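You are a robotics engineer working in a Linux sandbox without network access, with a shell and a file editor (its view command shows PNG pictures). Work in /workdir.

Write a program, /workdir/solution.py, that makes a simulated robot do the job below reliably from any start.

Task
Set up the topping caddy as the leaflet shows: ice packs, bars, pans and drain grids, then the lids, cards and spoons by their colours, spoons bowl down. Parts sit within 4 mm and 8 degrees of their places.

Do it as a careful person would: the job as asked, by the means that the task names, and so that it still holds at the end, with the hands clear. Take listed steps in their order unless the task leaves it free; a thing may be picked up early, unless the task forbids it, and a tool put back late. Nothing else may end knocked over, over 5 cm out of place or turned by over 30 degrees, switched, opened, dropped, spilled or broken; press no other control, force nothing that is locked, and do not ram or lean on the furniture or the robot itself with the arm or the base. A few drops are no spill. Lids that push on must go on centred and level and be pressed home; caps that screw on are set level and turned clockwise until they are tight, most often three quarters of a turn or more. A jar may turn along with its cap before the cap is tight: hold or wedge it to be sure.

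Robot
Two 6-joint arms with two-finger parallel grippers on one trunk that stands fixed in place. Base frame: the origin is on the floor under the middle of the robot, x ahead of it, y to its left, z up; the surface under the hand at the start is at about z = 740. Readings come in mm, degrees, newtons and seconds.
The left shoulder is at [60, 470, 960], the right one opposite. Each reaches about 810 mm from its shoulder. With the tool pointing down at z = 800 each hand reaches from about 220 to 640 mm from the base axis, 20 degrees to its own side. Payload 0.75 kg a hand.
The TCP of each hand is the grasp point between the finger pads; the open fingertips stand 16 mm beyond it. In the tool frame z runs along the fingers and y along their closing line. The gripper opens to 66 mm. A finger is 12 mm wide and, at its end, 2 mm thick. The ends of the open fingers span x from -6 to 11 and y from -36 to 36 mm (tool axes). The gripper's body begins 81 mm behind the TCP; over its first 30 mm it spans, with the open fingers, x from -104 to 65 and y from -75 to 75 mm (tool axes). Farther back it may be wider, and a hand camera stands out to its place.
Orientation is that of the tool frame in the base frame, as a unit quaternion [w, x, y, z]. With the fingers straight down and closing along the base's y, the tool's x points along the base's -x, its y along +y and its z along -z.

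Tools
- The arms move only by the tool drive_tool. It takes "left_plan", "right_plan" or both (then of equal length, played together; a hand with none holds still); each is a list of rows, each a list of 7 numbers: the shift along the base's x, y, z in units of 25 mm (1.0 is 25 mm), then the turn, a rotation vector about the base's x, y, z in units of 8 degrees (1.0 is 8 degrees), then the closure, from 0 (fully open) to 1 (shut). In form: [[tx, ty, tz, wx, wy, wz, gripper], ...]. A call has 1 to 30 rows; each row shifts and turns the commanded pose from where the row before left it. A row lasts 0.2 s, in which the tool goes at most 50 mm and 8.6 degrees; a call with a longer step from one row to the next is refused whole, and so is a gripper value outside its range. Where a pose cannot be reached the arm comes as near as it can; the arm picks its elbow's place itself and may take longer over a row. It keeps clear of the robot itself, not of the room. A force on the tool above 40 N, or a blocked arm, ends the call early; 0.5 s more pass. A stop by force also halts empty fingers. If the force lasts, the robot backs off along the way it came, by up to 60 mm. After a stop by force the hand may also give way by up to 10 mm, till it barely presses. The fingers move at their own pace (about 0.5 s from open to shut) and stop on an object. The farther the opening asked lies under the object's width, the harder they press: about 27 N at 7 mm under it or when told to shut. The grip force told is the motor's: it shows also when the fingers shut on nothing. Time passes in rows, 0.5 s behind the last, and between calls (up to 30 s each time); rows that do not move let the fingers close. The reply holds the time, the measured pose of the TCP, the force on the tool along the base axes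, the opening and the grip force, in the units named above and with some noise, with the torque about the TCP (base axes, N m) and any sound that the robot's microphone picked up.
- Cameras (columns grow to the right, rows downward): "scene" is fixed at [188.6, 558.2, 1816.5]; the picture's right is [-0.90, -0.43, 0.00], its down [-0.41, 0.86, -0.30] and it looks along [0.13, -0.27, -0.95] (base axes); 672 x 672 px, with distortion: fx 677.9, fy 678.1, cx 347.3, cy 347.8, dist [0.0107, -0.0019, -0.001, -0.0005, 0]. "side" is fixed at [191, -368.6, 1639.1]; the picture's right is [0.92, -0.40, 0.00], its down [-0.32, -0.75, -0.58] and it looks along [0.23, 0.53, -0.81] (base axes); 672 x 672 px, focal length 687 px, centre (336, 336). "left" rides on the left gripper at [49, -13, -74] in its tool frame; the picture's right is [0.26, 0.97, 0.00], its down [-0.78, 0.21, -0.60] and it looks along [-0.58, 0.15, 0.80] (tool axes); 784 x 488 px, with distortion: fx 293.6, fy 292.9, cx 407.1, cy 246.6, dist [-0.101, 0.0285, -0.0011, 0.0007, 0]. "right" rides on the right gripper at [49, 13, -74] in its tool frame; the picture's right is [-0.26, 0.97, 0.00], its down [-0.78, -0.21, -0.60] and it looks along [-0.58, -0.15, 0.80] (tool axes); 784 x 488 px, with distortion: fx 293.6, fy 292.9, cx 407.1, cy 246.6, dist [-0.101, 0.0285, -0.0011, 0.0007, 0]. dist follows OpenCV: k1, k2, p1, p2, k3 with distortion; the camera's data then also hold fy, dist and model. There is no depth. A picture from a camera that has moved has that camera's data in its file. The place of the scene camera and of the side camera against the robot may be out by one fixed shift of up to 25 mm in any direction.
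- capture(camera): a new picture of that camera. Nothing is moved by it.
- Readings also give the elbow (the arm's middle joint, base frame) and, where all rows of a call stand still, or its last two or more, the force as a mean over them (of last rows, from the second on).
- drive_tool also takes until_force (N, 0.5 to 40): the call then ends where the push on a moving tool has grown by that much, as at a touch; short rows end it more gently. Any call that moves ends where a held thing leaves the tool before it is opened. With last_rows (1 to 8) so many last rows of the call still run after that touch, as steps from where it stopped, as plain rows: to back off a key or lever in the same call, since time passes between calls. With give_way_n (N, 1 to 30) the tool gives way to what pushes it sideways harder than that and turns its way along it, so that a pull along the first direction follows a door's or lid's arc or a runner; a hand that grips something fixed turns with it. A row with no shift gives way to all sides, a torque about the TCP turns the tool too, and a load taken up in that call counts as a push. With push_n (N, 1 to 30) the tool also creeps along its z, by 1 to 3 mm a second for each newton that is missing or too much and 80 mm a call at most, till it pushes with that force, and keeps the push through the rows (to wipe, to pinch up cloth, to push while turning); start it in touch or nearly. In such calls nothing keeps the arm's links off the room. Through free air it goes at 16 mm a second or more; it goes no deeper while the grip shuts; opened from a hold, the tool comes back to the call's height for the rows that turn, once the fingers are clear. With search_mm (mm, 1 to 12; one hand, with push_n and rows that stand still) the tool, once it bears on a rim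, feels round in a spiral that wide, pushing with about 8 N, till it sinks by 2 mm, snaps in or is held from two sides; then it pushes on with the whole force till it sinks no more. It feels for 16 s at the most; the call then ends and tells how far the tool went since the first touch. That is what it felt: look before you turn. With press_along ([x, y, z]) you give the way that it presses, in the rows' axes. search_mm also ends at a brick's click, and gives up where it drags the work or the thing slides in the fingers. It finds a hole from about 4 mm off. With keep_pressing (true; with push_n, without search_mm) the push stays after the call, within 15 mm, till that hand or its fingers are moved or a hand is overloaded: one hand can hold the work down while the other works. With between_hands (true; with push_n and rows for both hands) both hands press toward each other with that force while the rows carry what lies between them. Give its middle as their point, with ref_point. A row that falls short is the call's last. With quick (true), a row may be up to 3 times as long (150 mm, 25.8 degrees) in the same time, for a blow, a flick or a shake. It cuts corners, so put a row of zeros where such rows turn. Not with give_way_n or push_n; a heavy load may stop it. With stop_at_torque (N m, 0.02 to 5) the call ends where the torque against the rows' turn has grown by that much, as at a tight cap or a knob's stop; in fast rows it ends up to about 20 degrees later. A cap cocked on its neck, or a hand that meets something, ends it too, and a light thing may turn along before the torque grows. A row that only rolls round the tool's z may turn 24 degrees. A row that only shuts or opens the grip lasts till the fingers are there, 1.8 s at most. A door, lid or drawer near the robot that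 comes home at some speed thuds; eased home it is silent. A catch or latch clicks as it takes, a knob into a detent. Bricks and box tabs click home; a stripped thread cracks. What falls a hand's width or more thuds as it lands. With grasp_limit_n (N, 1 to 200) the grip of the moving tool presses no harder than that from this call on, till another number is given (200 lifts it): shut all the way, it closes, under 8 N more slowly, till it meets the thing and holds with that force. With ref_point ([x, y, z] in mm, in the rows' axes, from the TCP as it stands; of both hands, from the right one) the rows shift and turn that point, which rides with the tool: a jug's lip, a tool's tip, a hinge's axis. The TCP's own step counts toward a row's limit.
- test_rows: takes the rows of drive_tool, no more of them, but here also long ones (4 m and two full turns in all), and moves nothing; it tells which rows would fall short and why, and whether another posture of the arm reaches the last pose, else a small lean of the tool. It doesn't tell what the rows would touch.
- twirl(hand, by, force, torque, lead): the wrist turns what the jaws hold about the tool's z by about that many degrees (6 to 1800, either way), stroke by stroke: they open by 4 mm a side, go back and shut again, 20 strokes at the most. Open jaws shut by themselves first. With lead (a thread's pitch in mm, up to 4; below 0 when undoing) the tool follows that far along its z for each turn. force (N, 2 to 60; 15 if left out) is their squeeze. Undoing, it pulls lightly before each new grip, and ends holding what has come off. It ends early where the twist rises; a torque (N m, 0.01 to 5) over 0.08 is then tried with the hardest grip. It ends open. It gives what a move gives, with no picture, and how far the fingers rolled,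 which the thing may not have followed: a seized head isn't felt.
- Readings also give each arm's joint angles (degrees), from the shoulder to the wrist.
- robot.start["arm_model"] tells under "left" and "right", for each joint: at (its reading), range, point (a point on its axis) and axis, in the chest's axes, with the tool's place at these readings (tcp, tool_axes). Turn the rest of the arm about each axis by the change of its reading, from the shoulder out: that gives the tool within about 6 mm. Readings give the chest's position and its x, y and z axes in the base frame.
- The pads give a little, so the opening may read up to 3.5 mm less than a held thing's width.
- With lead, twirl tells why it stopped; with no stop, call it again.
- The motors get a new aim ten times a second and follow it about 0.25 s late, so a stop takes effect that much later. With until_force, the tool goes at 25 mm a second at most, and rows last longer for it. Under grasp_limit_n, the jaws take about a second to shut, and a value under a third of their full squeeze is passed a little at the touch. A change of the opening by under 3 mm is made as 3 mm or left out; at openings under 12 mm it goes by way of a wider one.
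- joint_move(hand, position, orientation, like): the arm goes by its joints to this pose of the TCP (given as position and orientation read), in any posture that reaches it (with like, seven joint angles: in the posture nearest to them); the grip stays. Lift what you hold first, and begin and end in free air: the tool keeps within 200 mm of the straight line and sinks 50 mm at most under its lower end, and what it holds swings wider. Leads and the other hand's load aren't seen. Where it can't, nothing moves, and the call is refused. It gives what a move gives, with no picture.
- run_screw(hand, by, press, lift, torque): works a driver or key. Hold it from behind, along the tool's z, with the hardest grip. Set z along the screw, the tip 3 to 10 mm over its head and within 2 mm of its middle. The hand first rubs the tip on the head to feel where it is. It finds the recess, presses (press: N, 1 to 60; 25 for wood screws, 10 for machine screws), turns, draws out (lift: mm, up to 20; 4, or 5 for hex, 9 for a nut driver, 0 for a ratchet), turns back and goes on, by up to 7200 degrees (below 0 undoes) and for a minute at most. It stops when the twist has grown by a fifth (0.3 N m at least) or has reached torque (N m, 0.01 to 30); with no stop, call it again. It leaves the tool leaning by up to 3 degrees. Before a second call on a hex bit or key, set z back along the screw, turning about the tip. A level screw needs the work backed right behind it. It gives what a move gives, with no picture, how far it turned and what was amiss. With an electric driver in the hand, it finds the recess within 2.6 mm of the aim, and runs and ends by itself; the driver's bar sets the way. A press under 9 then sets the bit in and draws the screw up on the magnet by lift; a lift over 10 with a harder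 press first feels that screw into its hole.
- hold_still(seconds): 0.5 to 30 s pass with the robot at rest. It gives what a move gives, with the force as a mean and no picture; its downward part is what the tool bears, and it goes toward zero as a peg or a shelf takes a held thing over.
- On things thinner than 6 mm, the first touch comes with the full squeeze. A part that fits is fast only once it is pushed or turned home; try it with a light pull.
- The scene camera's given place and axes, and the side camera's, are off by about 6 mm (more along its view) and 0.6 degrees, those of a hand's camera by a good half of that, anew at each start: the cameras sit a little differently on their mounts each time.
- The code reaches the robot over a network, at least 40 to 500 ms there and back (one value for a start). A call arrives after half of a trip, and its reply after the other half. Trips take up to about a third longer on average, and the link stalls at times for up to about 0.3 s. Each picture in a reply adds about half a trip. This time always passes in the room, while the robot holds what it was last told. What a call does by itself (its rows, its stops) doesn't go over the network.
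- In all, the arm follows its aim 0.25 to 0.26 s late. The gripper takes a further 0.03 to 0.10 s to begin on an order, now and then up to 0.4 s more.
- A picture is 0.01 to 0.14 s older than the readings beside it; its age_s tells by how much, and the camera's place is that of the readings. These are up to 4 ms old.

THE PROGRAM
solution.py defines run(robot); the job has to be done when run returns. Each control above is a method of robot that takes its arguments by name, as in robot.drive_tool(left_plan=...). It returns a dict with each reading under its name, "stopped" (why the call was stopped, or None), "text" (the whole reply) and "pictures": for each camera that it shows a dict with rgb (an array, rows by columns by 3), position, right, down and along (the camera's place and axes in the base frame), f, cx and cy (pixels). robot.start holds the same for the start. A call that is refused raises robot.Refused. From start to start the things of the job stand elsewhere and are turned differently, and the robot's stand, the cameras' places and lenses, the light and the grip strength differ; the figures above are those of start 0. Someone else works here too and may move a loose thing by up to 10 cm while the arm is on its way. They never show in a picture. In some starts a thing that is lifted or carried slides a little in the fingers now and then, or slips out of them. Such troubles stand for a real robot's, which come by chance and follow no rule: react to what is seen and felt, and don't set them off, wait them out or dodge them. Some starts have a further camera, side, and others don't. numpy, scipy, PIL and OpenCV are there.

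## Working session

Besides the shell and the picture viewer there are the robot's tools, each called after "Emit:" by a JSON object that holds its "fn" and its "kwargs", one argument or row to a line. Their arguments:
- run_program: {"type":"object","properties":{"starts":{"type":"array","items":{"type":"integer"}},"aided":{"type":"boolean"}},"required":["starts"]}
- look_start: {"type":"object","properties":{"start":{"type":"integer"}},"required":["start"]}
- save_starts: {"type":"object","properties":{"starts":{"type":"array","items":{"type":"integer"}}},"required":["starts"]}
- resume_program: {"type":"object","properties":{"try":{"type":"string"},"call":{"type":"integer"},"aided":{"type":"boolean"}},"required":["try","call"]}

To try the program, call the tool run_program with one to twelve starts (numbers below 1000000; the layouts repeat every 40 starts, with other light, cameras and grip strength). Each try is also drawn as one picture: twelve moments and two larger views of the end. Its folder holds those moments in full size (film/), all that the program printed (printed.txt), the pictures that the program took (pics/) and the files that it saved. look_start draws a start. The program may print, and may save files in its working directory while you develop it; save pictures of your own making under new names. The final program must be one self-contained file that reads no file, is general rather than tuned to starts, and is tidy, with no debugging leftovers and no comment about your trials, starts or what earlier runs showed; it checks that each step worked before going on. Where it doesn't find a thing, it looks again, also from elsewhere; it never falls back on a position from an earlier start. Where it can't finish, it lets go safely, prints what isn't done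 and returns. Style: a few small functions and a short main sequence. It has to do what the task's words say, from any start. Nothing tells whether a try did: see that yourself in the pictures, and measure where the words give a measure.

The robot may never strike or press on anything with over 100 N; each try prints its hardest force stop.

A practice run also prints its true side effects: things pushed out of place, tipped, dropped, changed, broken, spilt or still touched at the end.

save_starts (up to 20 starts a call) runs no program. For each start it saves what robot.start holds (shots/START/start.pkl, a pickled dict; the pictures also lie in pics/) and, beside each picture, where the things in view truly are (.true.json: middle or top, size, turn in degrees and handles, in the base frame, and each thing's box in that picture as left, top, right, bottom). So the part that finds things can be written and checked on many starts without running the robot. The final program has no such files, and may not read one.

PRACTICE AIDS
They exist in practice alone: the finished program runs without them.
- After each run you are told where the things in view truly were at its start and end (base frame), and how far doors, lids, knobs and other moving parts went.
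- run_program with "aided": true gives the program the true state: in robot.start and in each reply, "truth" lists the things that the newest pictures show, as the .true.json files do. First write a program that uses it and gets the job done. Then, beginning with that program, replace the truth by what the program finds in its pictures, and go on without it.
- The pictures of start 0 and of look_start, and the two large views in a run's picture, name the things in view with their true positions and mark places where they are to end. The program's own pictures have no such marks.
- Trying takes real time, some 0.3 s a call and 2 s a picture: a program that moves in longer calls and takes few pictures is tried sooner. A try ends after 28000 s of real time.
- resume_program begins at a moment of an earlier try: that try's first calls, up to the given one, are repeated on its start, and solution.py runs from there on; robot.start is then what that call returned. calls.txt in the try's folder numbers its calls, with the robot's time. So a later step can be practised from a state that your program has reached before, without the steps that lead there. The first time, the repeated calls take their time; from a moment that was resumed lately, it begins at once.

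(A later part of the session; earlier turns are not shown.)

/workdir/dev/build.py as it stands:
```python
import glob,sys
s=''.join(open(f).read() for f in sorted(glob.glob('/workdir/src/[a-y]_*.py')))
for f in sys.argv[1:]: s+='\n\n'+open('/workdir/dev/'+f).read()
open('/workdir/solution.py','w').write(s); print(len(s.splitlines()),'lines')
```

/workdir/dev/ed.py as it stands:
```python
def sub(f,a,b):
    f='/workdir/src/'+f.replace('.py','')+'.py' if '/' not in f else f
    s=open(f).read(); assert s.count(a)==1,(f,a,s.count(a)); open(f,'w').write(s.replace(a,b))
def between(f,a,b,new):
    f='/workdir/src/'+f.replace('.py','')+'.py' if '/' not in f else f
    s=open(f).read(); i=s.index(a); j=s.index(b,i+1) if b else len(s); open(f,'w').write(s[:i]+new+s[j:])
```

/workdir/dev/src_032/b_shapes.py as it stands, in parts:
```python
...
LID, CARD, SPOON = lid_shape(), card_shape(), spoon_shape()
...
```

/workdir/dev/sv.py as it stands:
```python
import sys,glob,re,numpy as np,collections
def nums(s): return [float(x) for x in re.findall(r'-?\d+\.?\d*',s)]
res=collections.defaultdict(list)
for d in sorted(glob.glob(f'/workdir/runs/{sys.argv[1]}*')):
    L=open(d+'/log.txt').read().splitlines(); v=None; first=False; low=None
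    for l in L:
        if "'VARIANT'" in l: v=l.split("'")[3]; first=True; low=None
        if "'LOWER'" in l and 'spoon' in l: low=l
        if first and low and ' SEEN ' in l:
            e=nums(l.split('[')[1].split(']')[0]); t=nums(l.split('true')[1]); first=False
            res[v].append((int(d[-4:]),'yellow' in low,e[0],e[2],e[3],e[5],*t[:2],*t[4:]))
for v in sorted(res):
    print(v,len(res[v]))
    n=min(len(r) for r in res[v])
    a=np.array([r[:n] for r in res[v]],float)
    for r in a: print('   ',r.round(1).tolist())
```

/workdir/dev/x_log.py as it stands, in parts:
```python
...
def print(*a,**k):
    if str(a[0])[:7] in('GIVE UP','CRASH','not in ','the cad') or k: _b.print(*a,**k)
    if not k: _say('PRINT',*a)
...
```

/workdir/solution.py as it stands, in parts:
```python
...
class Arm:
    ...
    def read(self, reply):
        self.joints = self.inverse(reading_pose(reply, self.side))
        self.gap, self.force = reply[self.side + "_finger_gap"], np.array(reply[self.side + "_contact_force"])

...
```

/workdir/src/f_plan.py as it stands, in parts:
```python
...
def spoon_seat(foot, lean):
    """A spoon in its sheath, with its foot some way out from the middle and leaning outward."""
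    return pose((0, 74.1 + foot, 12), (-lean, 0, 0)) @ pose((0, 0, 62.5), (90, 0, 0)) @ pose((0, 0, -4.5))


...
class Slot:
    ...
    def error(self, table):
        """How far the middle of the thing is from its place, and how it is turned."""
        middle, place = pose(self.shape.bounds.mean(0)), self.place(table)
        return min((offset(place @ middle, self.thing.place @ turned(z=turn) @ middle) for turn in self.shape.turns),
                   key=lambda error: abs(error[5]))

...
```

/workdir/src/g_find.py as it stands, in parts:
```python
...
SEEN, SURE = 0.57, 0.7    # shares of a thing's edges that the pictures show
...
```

```bash
cd /workdir; sed -i "s/if \"'VARIANT'\" in l: v=l.split(\"'\")\[3\]/if ' VARIANT ' in l: v=l.split()[-1]/" dev/sv.py; python dev/sv.py 034 | head -170
```

```text
A 39
    [1080.0, 1.0, 0.5, 0.8, 0.2, 0.4, 0.5, 0.6, 1.0]
    [1080.0, 0.0, 0.9, 0.3, 0.6, -0.9, 2.1, 0.7, 1.0]
    [1080.0, 1.0, 0.5, 0.3, 1.0, -0.2, 1.8, 0.1, 1.0]
    [1080.0, 0.0, 0.8, -0.2, 0.3, -0.8, 2.1, 0.7, 0.0]
    [1081.0, 0.0, -1.4, -0.9, -0.8, 1.1, -1.0, 1.9, 1.0]
    [1081.0, 1.0, -1.2, 0.2, -0.3, 0.7, -1.0, 1.9, 0.0]
    [1081.0, 0.0, -1.3, -0.4, -0.5, 0.9, -1.0, 1.9, 1.0]
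    [1081.0, 1.0, -8.4, -3.0, -3.1, 10.9, -7.0, 3.9, 13.0]
    [1083.0, 1.0, 0.7, -0.4, -0.3, -0.0, 0.6, 1.8, 1.0]
    [1083.0, 0.0, 1.9, -1.6, -1.8, -1.5, 2.3, 3.0, 3.0]
    [1083.0, 1.0, 0.5, -0.8, -1.0, 0.3, 0.8, 2.8, 1.0]
    [1083.0, 0.0, 1.2, -2.0, -3.1, -0.8, 1.1, 2.2, 3.0]
    [1085.0, 1.0, 8.1, -3.9, -5.8, -8.6, 7.3, 4.2, 11.0]
    [1085.0, 0.0, 0.7, -0.8, -1.7, -0.7, 0.3, 2.2, 2.0]
    [1085.0, 1.0, 0.3, 1.8, 0.8, -0.9, -0.2, -1.1, 1.0]
    [1085.0, 0.0, 2.3, 3.8, 5.5, -2.4, 1.8, -4.0, 5.0]
    [1086.0, 0.0, -0.4, -2.7, -6.0, -0.1, -0.6, 4.5, 6.0]
    [1086.0, 1.0, -7.3, -3.5, -6.6, 9.0, -7.2, 4.4, 13.0]
    [1086.0, 0.0, 0.7, -1.5, -1.8, -0.7, 0.7, 2.6, 2.0]
    [1086.0, 1.0, -0.4, -1.4, -0.7, 1.2, -0.8, 2.2, 2.0]
    [1090.0, 0.0, 7.8, -4.2, -5.1, -9.5, 7.5, 3.4, 11.0]
    [1090.0, 1.0, 0.3, -0.0, 0.1, -0.6, 0.6, 0.1, 0.0]
    [1090.0, 1.0, 8.1, -3.9, -6.0, -8.4, 7.4, 3.4, 11.0]
    [1091.0, 1.0, 0.3, 0.5, -1.2, -0.8, 1.4, 1.2, 1.0]
    [1091.0, 0.0, 1.2, -2.3, -2.4, -0.8, 2.3, 2.6, 3.0]
    [1091.0, 1.0, 0.6, 2.3, 0.4, -0.6, 1.6, 0.2, 1.0]
    [1091.0, 0.0, 0.9, -0.3, -0.3, -0.4, 1.7, 0.4, 0.0]
    [1112.0, 0.0, 1.2, -0.6, -0.4, -0.8, 1.3, 0.9, 1.0]
    [1112.0, 1.0, 0.6, -0.3, -0.6, -0.5, 1.2, 0.9, 1.0]
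    [1112.0, 0.0, 0.9, -0.4, 0.1, -1.1, 1.3, 0.9, 1.0]
    [1112.0, 1.0, 0.2, 0.1, -0.8, -1.2, 0.2, 1.0, 1.0]
    [1113.0, 0.0, 1.1, -1.3, 0.4, -1.0, 0.8, 0.9, 1.0]
    [1113.0, 1.0, 0.9, -1.0, -2.2, -0.6, 0.1, 0.9, 2.0]
    [1113.0, 0.0, 0.6, -1.3, -0.1, -0.5, 0.8, 0.9, 1.0]
    [1113.0, 1.0, 1.3, 2.3, 2.4, -1.0, 1.7, -1.8, 3.0]
    [1118.0, 0.0, -0.1, -0.5, 0.4, -0.1, 1.1, 1.1, 0.0]
    [1118.0, 1.0, -0.9, -0.2, -0.3, 0.1, 0.3, 2.1, 0.0]
    [1118.0, 0.0, 1.2, -3.6, -6.4, -0.9, 2.4, 4.8, 7.0]
    [1118.0, 1.0, 0.4, -0.3, 0.2, -0.7, 2.2, 1.5, 0.0]
B 36
    [1080.0, 0.0, 1.4, 0.2, -0.2, -0.8, 2.1, 0.7, 1.0]
    [1080.0, 0.0, 0.9, 1.1, 1.9, -1.0, 1.6, -0.6, 2.0]
    [1080.0, 1.0, 8.4, -0.7, -1.1, -9.1, 8.7, 1.8, 10.0]
    [1081.0, 1.0, -8.3, -4.0, -6.4, 10.3, -7.0, 4.9, 13.0]
    [1081.0, 0.0, -1.2, 1.9, 1.1, 0.9, -1.0, -0.1, 1.0]
    [1081.0, 1.0, -1.0, 1.5, 1.4, 0.9, -1.0, -0.1, 2.0]
    [1081.0, 0.0, -0.9, -1.9, -1.8, -0.0, 0.0, 2.9, 2.0]
    [1083.0, 1.0, 6.4, -2.9, -5.2, -8.9, 8.5, 5.4, 13.0]
    [1083.0, 1.0, -8.5, -2.9, -6.8, 11.1, -7.8, 5.5, 13.0]
    [1083.0, 0.0, 0.8, -0.9, -1.4, -0.7, 0.9, 1.3, 2.0]
    [1085.0, 1.0, -7.7, 3.3, 2.6, 9.4, -8.3, -1.4, 10.0]
    [1085.0, 0.0, -7.3, 3.2, 3.0, 9.2, -9.1, -2.0, 9.0]
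    [1085.0, 1.0, 1.0, 3.1, 2.3, -1.2, 0.7, -2.2, 3.0]
    [1085.0, 0.0, 2.1, 3.7, 5.5, -2.1, 1.8, -4.0, 5.0]
    [1086.0, 1.0, 0.7, -0.3, 0.1, 0.1, 0.3, 1.3, 0.0]
    [1086.0, 0.0, -0.4, -1.8, -2.0, 0.3, 0.7, 2.6, 3.0]
    [1086.0, 1.0, -0.5, -1.7, -1.1, 1.3, -0.8, 2.2, 2.0]
    [1086.0, 0.0, -0.7, -1.1, -0.9, 0.9, -1.2, 1.4, 1.0]
    [1090.0, 1.0, 0.4, -0.4, -0.0, -0.4, 0.6, 0.1, 0.0]
    [1090.0, 1.0, 2.3, 4.6, 4.4, -3.1, 2.8, -3.8, 5.0]
    [1091.0, 0.0, 1.4, 0.6, 0.6, -1.3, 2.7, 0.6, 1.0]
    [1091.0, 1.0, 0.7, 1.4, -0.4, -0.8, 1.6, 0.2, 0.0]
    [1091.0, 0.0, 0.9, -0.3, 0.8, -0.7, 1.7, 0.4, 0.0]
    [1091.0, 1.0, 0.2, 0.6, -1.2, 0.2, 1.4, 1.2, 1.0]
    [1112.0, 1.0, 0.3, -0.2, -1.1, -0.9, 1.2, 0.9, 1.0]
    [1112.0, 0.0, 1.0, -0.1, 0.1, -1.0, 1.3, 0.9, 0.0]
    [1112.0, 1.0, 1.2, 1.5, 0.9, -2.0, 2.2, -0.1, 1.0]
    [1112.0, 0.0, 1.3, 0.4, 0.9, -1.3, 2.3, -0.1, 1.0]
    [1113.0, 0.0, 1.0, 1.0, 1.5, -0.8, 1.2, -1.1, 1.0]
    [1113.0, 1.0, 1.1, 4.2, 4.3, -1.0, 1.1, -4.0, 5.0]
    [1113.0, 0.0, 1.7, 1.6, 1.7, -1.5, 1.2, -1.1, 2.0]
    [1113.0, 1.0, 1.2, 0.9, -0.6, -1.5, 1.3, 0.2, 1.0]
    [1118.0, 0.0, -1.0, -1.0, -0.7, 0.4, -0.8, 1.7, 1.0]
    [1118.0, 1.0, 7.8, 0.4, -0.5, -8.4, 8.5, 1.4, 9.0]
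    [1118.0, 0.0, -0.8, -0.4, 0.4, 0.5, 0.2, 1.4, 0.0]
    [1118.0, 1.0, -0.1, 0.4, 0.3, 0.5, -0.0, 1.2, 1.0]
C 36
    [1080.0, 0.0, 0.4, 0.7, 1.4, -0.5, 1.6, -0.6, 1.0]
    [1080.0, 1.0, 0.9, 1.0, 1.5, -0.5, 1.8, 0.1, 1.0]
    [1080.0, 0.0, 0.6, 0.4, 0.8, -0.4, 2.5, -0.2, 1.0]
    [1080.0, 1.0, -8.5, -3.1, -3.2, 11.6, -6.9, 3.0, 13.0]
    [1081.0, 1.0, -1.9, 0.1, -0.5, 1.6, -2.0, 1.9, 1.0]
    [1081.0, 0.0, 0.4, -0.9, -2.2, -0.8, 1.0, 1.9, 2.0]
    [1081.0, 1.0, -8.3, -4.2, -6.2, 10.2, -7.0, 4.9, 13.0]
    [1081.0, 0.0, -0.3, -0.6, -0.2, -0.1, 0.0, 1.9, 0.0]
    [1083.0, 0.0, 0.3, -1.6, -1.9, 0.2, 0.1, 2.4, 2.0]
    [1083.0, 1.0, 0.7, -2.5, -3.2, -0.5, 0.0, 4.0, 4.0]
    [1083.0, 0.0, 1.3, -1.0, -1.5, -0.6, 2.1, 2.0, 1.0]
    [1083.0, 1.0, -8.7, -0.6, -1.9, 9.6, -7.4, 2.4, 10.0]
    [1085.0, 0.0, -0.8, -4.3, -6.0, -0.6, -1.5, 4.4, 7.0]
    [1085.0, 1.0, -0.3, 0.1, 0.2, -0.2, -1.1, 0.9, 1.0]
    [1085.0, 0.0, -0.1, -3.9, -6.2, 1.0, -0.5, 4.3, 7.0]
    [1085.0, 1.0, 7.4, -3.5, -4.4, -8.7, 7.2, 3.2, 9.0]
    [1086.0, 1.0, 0.6, -0.2, 0.0, 0.1, 1.3, 1.4, 0.0]
    [1086.0, 0.0, 0.8, -0.2, 0.1, -0.9, 0.9, 0.6, 1.0]
    [1086.0, 1.0, 0.6, -0.0, 0.2, -0.5, 1.3, 1.4, 0.0]
    [1086.0, 0.0, 1.1, -0.2, -0.0, -0.6, 0.9, 0.6, 1.0]
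    [1090.0, 1.0, 8.3, -4.1, -6.2, -9.5, 7.4, 3.4, 12.0]
    [1090.0, 1.0, 1.7, -4.8, -6.4, -2.1, 1.4, 3.1, 7.0]
    [1090.0, 0.0, 0.6, 0.8, 0.9, -0.8, 0.7, 0.0, 1.0]
    [1091.0, 0.0, 0.5, -4.5, -6.2, -0.5, 1.0, 4.4, 7.0]
    [1091.0, 0.0, 0.1, -0.6, -0.3, 0.4, 1.5, 1.4, 1.0]
    [1112.0, 1.0, 0.1, 0.8, 0.3, -0.8, 1.2, -0.1, 0.0]
    [1112.0, 0.0, 0.8, -0.8, -0.5, -1.0, 1.3, 0.9, 1.0]
    [1112.0, 1.0, 0.5, 0.0, -0.8, -1.4, 1.2, 0.9, 1.0]
    [1112.0, 0.0, 0.0, -1.0, -0.7, -0.4, 0.4, 2.0, 1.0]
    [1113.0, 1.0, -0.7, 1.8, 0.3, -0.3, -0.5, -1.2, 1.0]
    [1113.0, 0.0, 0.6, -0.5, 0.2, -0.6, 0.8, 0.9, 0.0]
    [1113.0, 0.0, 0.9, -1.5, -0.2, -0.9, 0.6, 1.9, 1.0]
    [1118.0, 1.0, 0.3, 1.3, 1.7, -0.2, 1.5, -0.4, 2.0]
    [1118.0, 0.0, -0.2, -0.8, -0.4, -0.2, 0.2, 1.4, 1.0]
    [1118.0, 1.0, 1.9, -0.4, -0.6, -2.3, 3.5, 2.1, 2.0]
    [1118.0, 0.0, -0.5, -0.9, -0.4, -0.4, 0.2, 1.4, 1.0]
D 36
    [1080.0, 1.0, 0.7, 0.3, -0.2, -0.2, 0.5, 0.6, 1.0]
    [1080.0, 0.0, 1.5, 1.1, 1.7, -1.3, 2.9, -1.1, 2.0]
    [1080.0, 1.0, 0.3, 0.9, 1.6, 0.1, 1.8, 0.1, 1.0]
    [1080.0, 0.0, 0.1, 0.2, 3.1, -0.2, 0.6, -0.9, 2.0]
    [1081.0, 0.0, -0.6, 0.5, -0.3, 0.5, -1.0, 0.9, 0.0]
    [1081.0, 1.0, -1.3, 1.2, 0.7, 1.0, -1.0, 0.9, 1.0]
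    [1081.0, 0.0, -1.2, 0.1, -0.4, 0.6, -1.0, 1.9, 0.0]
    [1081.0, 1.0, -2.5, 0.7, 0.4, 2.5, -3.0, 0.9, 2.0]
    [1083.0, 0.0, 0.8, -0.3, 0.3, -0.5, 0.9, 1.3, 1.0]
    [1083.0, 1.0, 1.0, 0.6, 1.0, 0.4, 1.4, 0.7, 1.0]
    [1083.0, 0.0, 1.0, -0.7, -0.9, -0.9, 1.1, 2.2, 1.0]
    [1083.0, 1.0, 1.1, -0.6, -0.5, 0.3, 0.6, 1.8, 1.0]
    [1085.0, 1.0, 7.4, 1.9, 1.9, -8.9, 6.7, -1.8, 8.0]
    [1085.0, 0.0, 0.7, 2.1, 1.4, -0.7, 0.1, -0.8, 2.0]
    [1085.0, 1.0, 7.6, -0.7, -1.3, -8.6, 6.9, 0.2, 8.0]
    [1086.0, 0.0, 0.9, 0.2, 0.3, -0.8, 0.9, 0.6, 1.0]
    [1086.0, 1.0, 0.7, 0.4, 1.4, 0.3, 0.4, 0.3, 1.0]
    [1086.0, 0.0, 0.7, 0.8, -0.4, -0.5, 0.9, 0.6, 1.0]
    [1086.0, 1.0, 0.7, -0.6, 0.4, 0.0, 0.3, 1.3, 0.0]
    [1090.0, 1.0, 0.3, -0.6, -1.0, -0.4, 0.5, 1.1, 1.0]
    [1090.0, 0.0, 1.0, -0.7, -0.0, -0.8, 0.6, 1.0, 0.0]
    [1091.0, 1.0, 0.7, 1.9, 0.1, -0.9, 1.6, 0.2, 1.0]
    [1091.0, 0.0, 2.5, -4.4, -6.2, -2.3, 3.0, 4.7, 7.0]
    [1091.0, 1.0, 0.1, 1.0, -0.1, 0.8, 0.4, 1.0, 0.0]
    [1091.0, 0.0, 1.0, 0.0, -0.2, -0.5, 1.5, 1.4, 0.0]
    [1112.0, 0.0, 2.1, -3.1, -6.9, -2.1, 2.5, 3.9, 7.0]
    [1112.0, 1.0, 0.8, 0.2, -0.4, -1.6, 1.2, 0.9, 1.0]
    [1112.0, 0.0, 1.0, -0.3, 0.3, -1.1, 1.3, 0.9, 0.0]
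    [1112.0, 1.0, 0.9, 0.5, -0.2, -1.0, 2.2, 0.9, 0.0]
    [1113.0, 1.0, 0.9, 0.8, -0.6, -1.1, 1.3, 0.2, 0.0]
    [1113.0, 0.0, 0.8, -0.2, 0.7, -0.3, 0.8, 0.9, 0.0]
    [1113.0, 1.0, 0.7, 0.9, -0.7, -0.6, 0.3, -0.0, 0.0]
    [1118.0, 1.0, -0.5, 0.0, 0.1, 0.6, -0.0, 1.2, 1.0]
    [1118.0, 0.0, 0.4, -0.5, 0.4, -0.3, 1.1, 1.1, 1.0]
    [1118.0, 1.0, -8.5, -3.8, -6.0, 9.4, -7.3, 4.7, 12.0]
    [1118.0, 0.0, -0.8, -0.4, 0.4, 0.2, 0.2, 1.4, 0.0]
```

```bash
cd /workdir; cat src/i_job*
```

```text
# ---------------------------------------------------------------- the job

def is_filled(table, slot):
    """Whether a slot's thing sits in it, with a margin that shrinks after setbacks.

    A pan must sit truer, as its lid will follow it.
    """
    if slot.thing is None or slot.thing.place is None:
        return False
    error, points, slack = slot.error(table), corners(slot.shape.bounds), min(0.3 * slot.thing.setbacks, 2)
    aside = np.linalg.norm((middle_of(slot.thing)[:3, 3] - carry(slot.place(table), points.mean(0)))[:2])
    high = carry(slot.thing.place, points)[:, 2].max() - carry(slot.place(table), points)[:, 2].max()
    if slot.shape is SPOON:
        return abs(error[0]) < 3.1 + slack and high < 5 and (abs(error[3:]) < (max(3.5, 1.7 + 3 * slack), 45, 4.5 + slack)).all()
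    return aside < min((1.9 if slot.shape is PAN else 3.1) + slack, 3.9) and abs(high) < 4 and np.linalg.norm(error[3:]) < 7.5


def choose_thing(table, slot, slots):
    """The like part, not yet used, that lies nearest to the caddy."""
    used = [other.thing for other in slots]
    spare = [thing for thing in table.of_kind(slot.shape, slot.colour) if thing not in used]
    return min(spare, key=lambda thing: np.inf if thing.place is None else
               np.linalg.norm(thing.place[:3, 3] - table.caddy.place[:3, 3]))


def is_too_far(table, arms, slot):
    """Whether the caddy had better be drawn nearer for a slot."""
    reach = cheapest(ways_to_seat(table, slot, grips(arms, slot.shape))).cost
    is_drawn = len(table.draws) > 1 or np.any(table.draws)
    return len(table.draws) < MOST_DRAWS and reach >= (np.inf if slot.shape not in (CARD, SPOON) else 8 if is_drawn else 2.5)


def is_sheathed(table, slot):
    return slot.shape is SPOON and abs(slot.error(table)).max() < 25


def advance(table, arms, slot):
    """Takes the next step toward filling a slot."""
    thing, holder = slot.thing, next((arm for arm in arms if arm.load), None)
    if holder:
        offer = plan(table, arms, slot, [Offer(0, holder, Grasp(invert(holder.load.place), holder.load.width))])
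    elif thing.place is not None:
        offer = plan(table, arms, slot, ways_to_take(table, arms, thing))
    else:
        return seek(table, arms, thing)
    if holder and (np.isinf(offer.cost) or holder.load.catches == len(ASIDE)):
        return set_down(table, holder)
    if not holder and offer.cost > 6 and is_too_far(table, arms, slot):
        return draw_caddy_near(table, arms, slot)
    if np.isinf(offer.cost):
        return draw_caddy_near(table, arms, slot) if is_sheathed(table, slot) else nudge(table, arms, thing)
    clear_way(table, arms, offer.arm)
    if not holder:
        stays_in = offer.step == "seat" and is_sheathed(table, slot)
        take(table, thing, offer)
        if offer.arm.load:
            straighten(table, slot, offer) if stays_in else lift(table, offer.arm)
    elif offer.step == "seat":
        seat(table, slot, offer)
    elif offer.step == "hand over":
        hand_over(table, offer)
    else:
        put_down(table, offer)


def check(table, arms, slot):
    """Measures how a slot's thing sits, with the hand that is nearest to it."""
    arm = min(arms, key=lambda arm: np.linalg.norm((arm.tool() - slot.place(table))[:3, 3]))
    clear_way(table, arms, arm)
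    views, slot.checked = inspect(table, arm, slot.thing), True
    if slot.shape is GRID:    # it may have shifted its pan
        found = refit(table, slot.pan.thing, views)
        slot.pan.thing.place = found.place if found.support > SEEN else slot.pan.thing.place
    if not is_filled(table, slot):
        raise Trouble(f"the {slot.thing} does not sit right")


def fill(table, arms, slot):
    """Works at a slot until its thing has been seen to sit in it."""
    for _ in range(40):
        is_in = is_filled(table, slot)
        slot.done = is_in and slot.checked
        if slot.done:
            return
        try:
            (check if is_in else advance)(table, arms, slot)
        except Trouble as trouble:
            print(trouble)
            slot.thing.setbacks += 1
    raise DeadEnd(f"the {slot.thing} does not get into its place")


def review(table, arms, slots):
    """Looks once more at what is in the open and may have been knocked; tells whether all was well."""
    in_open = [slot for slot in slots if slot.shape in (LID, CARD, SPOON)]
    setbacks = [slot.thing.setbacks for slot in in_open]
    for slot in in_open:
        slot.checked = False
        fill(table, arms, slot)
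    return setbacks == [slot.thing.setbacks for slot in in_open]


def in_order(table, arms, slots):
    """The slots step by step. Of the spoons the farthest comes first, so that no hand reaches over one."""
    def distance(slot):
        return min(np.linalg.norm(slot.place(table)[:3, 3] - arm.shoulder) for arm in arms)
    return sorted(slots, key=lambda slot: (slot.shape is SPOON) / distance(slot))


def set_up(table, arms, slots):
    for arm in arms:
        park(table, arm)
        find_mount(arm)
    survey(table, arms)
    for slot in in_order(table, arms, slots):
        if slot.shape is SPOON:
            push_caddy_back(table, arms)
        slot.thing = choose_thing(table, slot, slots)
        fill(table, arms, slot)
    for _ in range(3):
        push_caddy_back(table, arms)
        if review(table, arms, slots):
            break


def finish(table, arms, slots):
    """Leaves the hands empty and clear, and says what is not done."""
    for arm, step in itertools.product(arms, (set_down, park)):
        try:
            if arm.load or step is park:
                step(table, arm)
        except Trouble as trouble:
            print(trouble)
    undone = [Thing(slot.shape, slot.colour) for slot in slots if not slot.done]
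    print("not in place: " + ", ".join(map(str, undone)) if undone else "the caddy is set up")


def run(robot):
    table, arms, slots = Table(), [Arm(robot, "left"), Arm(robot, "right")], all_slots()
    try:
        set_up(table, arms, slots)
    except (Trouble, DeadEnd) as trouble:
        print(trouble)
    finish(table, arms, slots)
```

```bash
cd /workdir; grep -n "spoon_seat\|SPOON" src/* | cut -c1-190; sed -n '/^class Slot/,/^def /p' src/f_plan*; sed -n '/^def spoon_seat/,/^def /p' src/*
```

```text
src/b_shapes.py:179:LID, CARD, SPOON = lid_shape(), card_shape(), spoon_shape()
src/f_plan.py:43:SPOON_END, CARD_FACES = pose((0, 46, 5), (90, 0, 0)), [across_x(0, 0, 20, swing=s * 90) for s in BOTH]
src/f_plan.py:61:    SPOON: grasps([across_x(0, -5, 6.5), across_x(0, -5, 3, swing=180)], 12, (0, -15, 15), 35, SOME)
src/f_plan.py:62:    + grasps([SPOON_END], 5, most_lean=65, cost=0.2, blind=1)
src/f_plan.py:63:    + grasps([SPOON_END @ turned(z=90)], 12, most_lean=65, blind=1)}
src/f_plan.py:89:def spoon_seat(foot, lean):
src/f_plan.py:122:        x, y, *_, yaw = self.pan.error(table) if self.pan else (0, -3.6 * (self.shape is SPOON), 0)
src/f_plan.py:124:        if self.shape is SPOON:
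src/f_plan.py:125:            return [Goal(place @ invert(self.seat) @ spoon_seat(-y, -1.5), self.depth, way, press=4)]
src/f_plan.py:141:            *(Slot(SPOON, lane, spoon_seat(1, 0), 58, colour) for colour, lane in LANES.items())]
src/f_plan.py:224:    if thing.shape in (CARD, SPOON) or not takers:
src/g_find.py:11:SMALL_PARTS = {"left": {CARD: 3}, "right": {SPOON: 3, BAR: 2}}
src/g_find.py:13:GROUNDS = {BAR: (TRAY_FLOOR + 6, TABLE), SPOON: (TRAY_FLOOR + 4,)}
src/g_find.py:116:        colours = {ICE: ["blue"], LID: LANES, CARD: LANES, SPOON: LANES}.get(shape, [None])
src/g_find.py:138:    spoons = [thing.place[:3, 3] for thing in table.placed() if thing.shape is SPOON]
src/g_find.py:220:    if thing.shape is SPOON and thing.place[2, 1] > 0.9:    # it stands in a sheath, and tilts about its bowl
src/h_hands.py:79:    release(table, arm, 30 if load.shape is SPOON else load.width)    # a spoon would follow a finger
src/h_hands.py:172:    slot.thing.place, slot.checked = slot.place(table) if slot.shape in (CARD, SPOON) else goal.place, False
src/i_job.py:15:    if slot.shape is SPOON:
src/i_job.py:32:    return len(table.draws) < MOST_DRAWS and reach >= (np.inf if slot.shape not in (CARD, SPOON) else 8 if is_drawn else 2.5)
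src/i_job.py:36:    return slot.shape is SPOON and abs(slot.error(table)).max() < 25
src/i_job.py:97:    in_open = [slot for slot in slots if slot.shape in (LID, CARD, SPOON)]
src/i_job.py:109:    return sorted(slots, key=lambda slot: (slot.shape is SPOON) / distance(slot))
src/i_job.py:118:        if slot.shape is SPOON:
class Slot:
    """A place in the caddy, and the thing that has been chosen for it."""
    shape: Shape
    lane: float
    seat: np.ndarray
    depth: float
    colour: str = None
    pan: "Slot" = None      # the slot of the pan that it goes in or on
    thing: Thing = None
    checked: bool = False   # whether it has been looked at since it was filled,
    done: bool = False      # and found well

    def place(self, table):
        return table.caddy.place @ pose((self.lane, 0, 0)) @ self.seat

    def error(self, table):
        """How far the middle of the thing is from its place, and how it is turned."""
        middle, place = pose(self.shape.bounds.mean(0)), self.place(table)
        return min((offset(place @ middle, self.thing.place @ turned(z=turn) @ middle) for turn in self.shape.turns),
                   key=lambda error: abs(error[5]))

    def goals(self, table):
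        """The ways in. A lid or a grid comes in where its pan is.

        A spoon stays upright if the back of its bowl bears on the sheath.
        """
        place = self.place(table)
        x, y, *_, yaw = self.pan.error(table) if self.pan else (0, -3.6 * (self.shape is SPOON), 0)
        way = table.caddy.place[:3, :3] @ unit(np.array([x, y, self.depth]))
        if self.shape is SPOON:
            return [Goal(place @ invert(self.seat) @ spoon_seat(-y, -1.5), self.depth, way, press=4)]
        if self.shape is not CARD:
            return [Goal(place @ turned(z=turn + yaw), self.depth, way) for turn in self.shape.turns]
        ways = {(a * lean, b * tilt, high) for lean, tilt, high in CARD_WAYS for a in BOTH for b in BOTH}
        return [card_goal(place @ turned(z=turn), self.depth, *way) for turn in self.shape.turns for way in ways]


def all_slots():
def spoon_seat(foot, lean):
    """A spoon in its sheath, with its foot some way out from the middle and leaning outward."""
    return pose((0, 74.1 + foot, 12), (-lean, 0, 0)) @ pose((0, 0, 62.5), (90, 0, 0)) @ pose((0, 0, -4.5))


@dataclass(eq=False)
class Slot:
    """A place in the caddy, and the thing that has been chosen for it."""
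    shape: Shape
    lane: float
    seat: np.ndarray
    depth: float
    colour: str = None
    pan: "Slot" = None      # the slot of the pan that it goes in or on
    thing: Thing = None
    checked: bool = False   # whether it has been looked at since it was filled,
    done: bool = False      # and found well

    def place(self, table):
        return table.caddy.place @ pose((self.lane, 0, 0)) @ self.seat

    def error(self, table):
        """How far the middle of the thing is from its place, and how it is turned."""
        middle, place = pose(self.shape.bounds.mean(0)), self.place(table)
        return min((offset(place @ middle, self.thing.place @ turned(z=turn) @ middle) for turn in self.shape.turns),
                   key=lambda error: abs(error[5]))

    def goals(self, table):
        """The ways in. A lid or a grid comes in where its pan is.

        A spoon stays upright if the back of its bowl bears on the sheath.
        """
        place = self.place(table)
        x, y, *_, yaw = self.pan.error(table) if self.pan else (0, -3.6 * (self.shape is SPOON), 0)
        way = table.caddy.place[:3, :3] @ unit(np.array([x, y, self.depth]))
        if self.shape is SPOON:
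            return [Goal(place @ invert(self.seat) @ spoon_seat(-y, -1.5), self.depth, way, press=4)]
        if self.shape is not CARD:
            return [Goal(place @ turned(z=turn + yaw), self.depth, way) for turn in self.shape.turns]
        ways = {(a * lean, b * tilt, high) for lean, tilt, high in CARD_WAYS for a in BOTH for b in BOTH}
        return [card_goal(place @ turned(z=turn), self.depth, *way) for turn in self.shape.turns for way in ways]


def all_slots():
```

```bash
cd /workdir; cat > dev/sf.py <<'E'
import sys,glob,re,numpy as np
def nums(s): return [float(x) for x in re.findall(r'-?\d+\.?\d*',s)]
A=[]
for d in sorted(glob.glob('/workdir/runs/03[34]*')):
    for l in open(d+'/log.txt'):
        if ' SEEN ' in l and 'spoon' in l and 'red' not in l:
            e=nums(l.split('[')[1].split(']')[0]); t=nums(l.split('true')[1])
            if len(t)>=5 and abs(t[0])<5 and abs(t[1])<7 and abs(t[2])<3: A.append(e+t[:2])
A=np.array(A); print(len(A))
e=A[:,:6]; x=A[:,6]; y=A[:,7]+1
sx=(e[:,0]-0.8*e[:,5])/2; sy=(1.7-e[:,2]+1.8-0.8*e[:,3])/2
print('x res',(x-sx).mean().round(2),(x-sx).std().round(2),'y res',(y-sy).mean().round(2),(y-sy).std().round(2))
for t,c in ((x,[0,5]),(y,[2,3])):
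    M=np.c_[e[:,c],np.ones(len(e))]; k=np.linalg.lstsq(M,t,rcond=None)[0]; print(k.round(2),(t-M@k).std().round(2))
r=np.hypot(x,y); s=np.hypot(sx,sy)
for th in (2.7,2.9,3.1,3.3,3.5): print(th,(s<th).mean().round(2),np.sort(r[s<th])[-6:].round(1))
E
python dev/sf.py; sed -n '/^def lower/,/^def /p;/^def straighten/,/^def /p;/^def seat/,/^def /p' src/h_hands*
```

```text
181
x res 0.4 0.64 y res 0.0 0.59
[ 0.86 -0.1   0.36] 0.61
[-0.51 -0.32  1.79] 0.57
2.7 0.68 [3.3 3.3 3.4 3.5 3.6 3.9]
2.9 0.73 [3.3 3.4 3.5 3.6 3.9 4.7]
3.1 0.77 [3.6 3.7 3.8 3.9 4.7 5. ]
3.3 0.82 [3.7 3.7 3.8 3.9 4.7 5. ]
3.5 0.87 [3.9 3.9 4.  4.7 5.  5. ]
def lower(table, arm, goal, wiggle=0.0):
    """Lowers the load to its goal, wiggling it past the rim; tells whether it got there.

    A corner that leads is drawn to the end of the slot, so that the other one comes clear.
    """
    foot, home = carry(arm.load.place, arm.load.shape.bounds.mean(0)), tool_over(arm, goal, 0)
    heights = [goal.depth + 2, goal.depth - 3.5, *np.arange(goal.depth - 9, 4, -12), -goal.press]
    spots = [goal.way * height + goal.lead * np.interp(goal.depth - height, *CORNER_PATH) for height in heights]
    arm.settle(pose(spots[0]) @ home, foot, -goal.way)
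    for (before, spot), height in zip(itertools.pairwise(spots), heights[1:]):
        slack = 4.5 - min(height, 0)
        short = arm.push_on(pose(before) @ home, spot - before, foot, slack, wiggle * (before is spots[0]))
        if short > slack + (height < 0) * goal.depth / 8:    # far enough in, it drops the rest of the way
            return False
    if arm.load.colour:    # a grey load does not stand out enough in there
        sight_load(table, arm, arm.look(), others=table.placed())
    return height_over(arm, goal) < max(goal.depth / 3, 3.5)


def put_down(table, offer):
def seat(table, slot, offer):
    """Puts the load into its slot; where it has caught before, a little to one side."""
    arm = offer.arm
    if not sight_caddy(table, arm, hover(table, arm, offer.goal)) or arm.load.catches == 3:
        make_sure_of_caddy(table, arm)
        hover(table, arm, offer.goal)
    goal = min(slot.goals(table), key=lambda goal: np.linalg.norm(offset(goal.place, offer.goal.place)))
    aside = table.caddy.place[:3, :2] @ ASIDE[arm.load.catches]
    wiggle = 2.5 if slot.shape in (BAR, LID, CARD) or slot.thing.setbacks else 0
    if not lower(table, arm, replace(goal, place=pose(aside) @ goal.place), wiggle):
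        arm.load.catches += 1
        arm.creep(raised(arm.tool(), goal.depth + 20), 10)
        raise Trouble(f"the {slot.thing} did not go in")
    let_go(table, arm)
    slot.thing.place, slot.checked = slot.place(table) if slot.shape in (CARD, SPOON) else goal.place, False


def straighten(table, slot, offer):
def straighten(table, slot, offer):
    """Sets a spoon upright without taking it out of its sheath."""
    sight_caddy(table, offer.arm, offer.arm.look())
    lower(table, offer.arm, replace(slot.goals(table)[0], depth=10))
    let_go(table, offer.arm)
    slot.thing.place, slot.checked = slot.place(table), False


def hand_over(table, offer):
```

```bash
cd /workdir; cat > /tmp/e1.py <<'E'
import sys; sys.path.insert(0,'/workdir/dev')
from ed import *
sub('f_plan','-3.6 * (self.shape is SPOON)','-5.5 * (self.shape is SPOON)')
sub('f_plan','spoon_seat(-y, -1.5), self.depth, way, press=4)','spoon_seat(-y, -2.7), self.depth, way, press=2)')
sub('i_job','''    if slot.shape is SPOON:
        return abs(error[0]) < 3.1 + slack and high < 5 and (abs(error[3:]) < (max(3.5, 1.7 + 3 * slack), 45, 4.5 + slack)).all()
''','''    if slot.shape is SPOON:
        return off_sheath_middle(error) < 2.9 + slack / 2 and high < 5 and (abs(error[3:]) < (6, 45, 5)).all()
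''')
sub('i_job','''def is_filled(table, slot):''','''def off_sheath_middle(error):
    """How far a spoon's middle is from that of its sheath: the mean of what its place and its lean tell."""
    by_place, by_lean = np.array([error[0], 1.7 - error[2]]), (0, 1.8) - 0.8 * error[[5, 3]]
    return np.linalg.norm(by_place + by_lean) / 2


def is_filled(table, slot):''')
E
python /tmp/e1.py; python dev/build.py x_log.py x_strict.py x_guard.py x_lim.py; cd dev; timeout 280 python sim.py 1 -xx_log.py -xx_strict.py 2>&1 | tail -4 | cut -c1-200; cat x_guard.py x_lim.py x_strict.py
```

```text
2437 lines
1 40 41 37 37 20 20 21 20 20 39 18 18 19 19 19 19 35 36 36 calls 516 67s {} {}
import signal as _signal, faulthandler as _fh, time as _time, sys as _sys
cv2.setNumThreads(1)
class _Guard:
    """watchdog: ends the try if it computes too long between calls or runs too long"""
    def __init__(s,robot,total):
        s._r=robot; s._end=_time.time()+total; s.Refused=robot.Refused; s.start=robot.start; s.n=0; s.busy=0.0
        def boom(*a): raise KeyboardInterrupt('watchdog')
        try: _signal.signal(_signal.SIGALRM,boom); s._sig=True
        except ValueError: s._sig=False
        s._arm()
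    def _arm(s):
        if s._sig: _signal.alarm(240)
        _fh.dump_traceback_later(300,exit=True,file=_sys.__stderr__)
    def off(s):
        if s._sig: _signal.alarm(0)
        _fh.cancel_dump_traceback_later()
    def __getattr__(s,name):
        f=getattr(s._r,name)
        def call(**k):
            if _time.time()>s._end: raise KeyboardInterrupt('total time')
            s._arm(); s.n+=1; t=_time.time(); r=f(**k); s.busy+=_time.time()-t; s._arm(); return r
        return call
_inner=run
def run(robot):
    g=_Guard(robot,globals().get('LIMIT',2400)); t=_time.time()
    try: _inner(g)
    except KeyboardInterrupt:
        import traceback; print('CRASH','watchdog',[f.name for f in traceback.extract_tb(_sys.exc_info()[2])][3:9])
    finally:
        g.off(); print('calls',g.n,'real %.0f s, in robot %.0f s, cpu %.0f s'%(_time.time()-t,g.busy,_time.process_time()),'rss',__import__('resource').getrusage(0).ru_maxrss//1024,flush=True)
LIMIT=3300; SPOONS=[(416,248),(507,225),(551,168)]
LOOSE=0
```

```bash
cd /workdir; python dev/build.py; grep -n "while \|truth\|open(\|import " solution.py | head -20; python -c "import ast;ast.parse(open('solution.py').read())"; python -m pyflakes solution.py 2>&1 | head; cp -r src dev/src_035
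```

```text
2293 lines
6:import functools
7:import itertools
8:from dataclasses import dataclass, field, replace
10:import cv2
11:import numpy as np
12:from scipy.spatial.distance import cdist
259:    place: np.ndarray = None    # None while it is held or lost
261:    lost_at: np.ndarray = None  # its pose, while it is not seen there any more
929:        """Steps on, and again while only friction holds it back; gives how far short it stays."""
1692:    """Places a thing by some views, with more views while in doubt. What is not seen is lost."""
python3.13: No module named pyflakes
```

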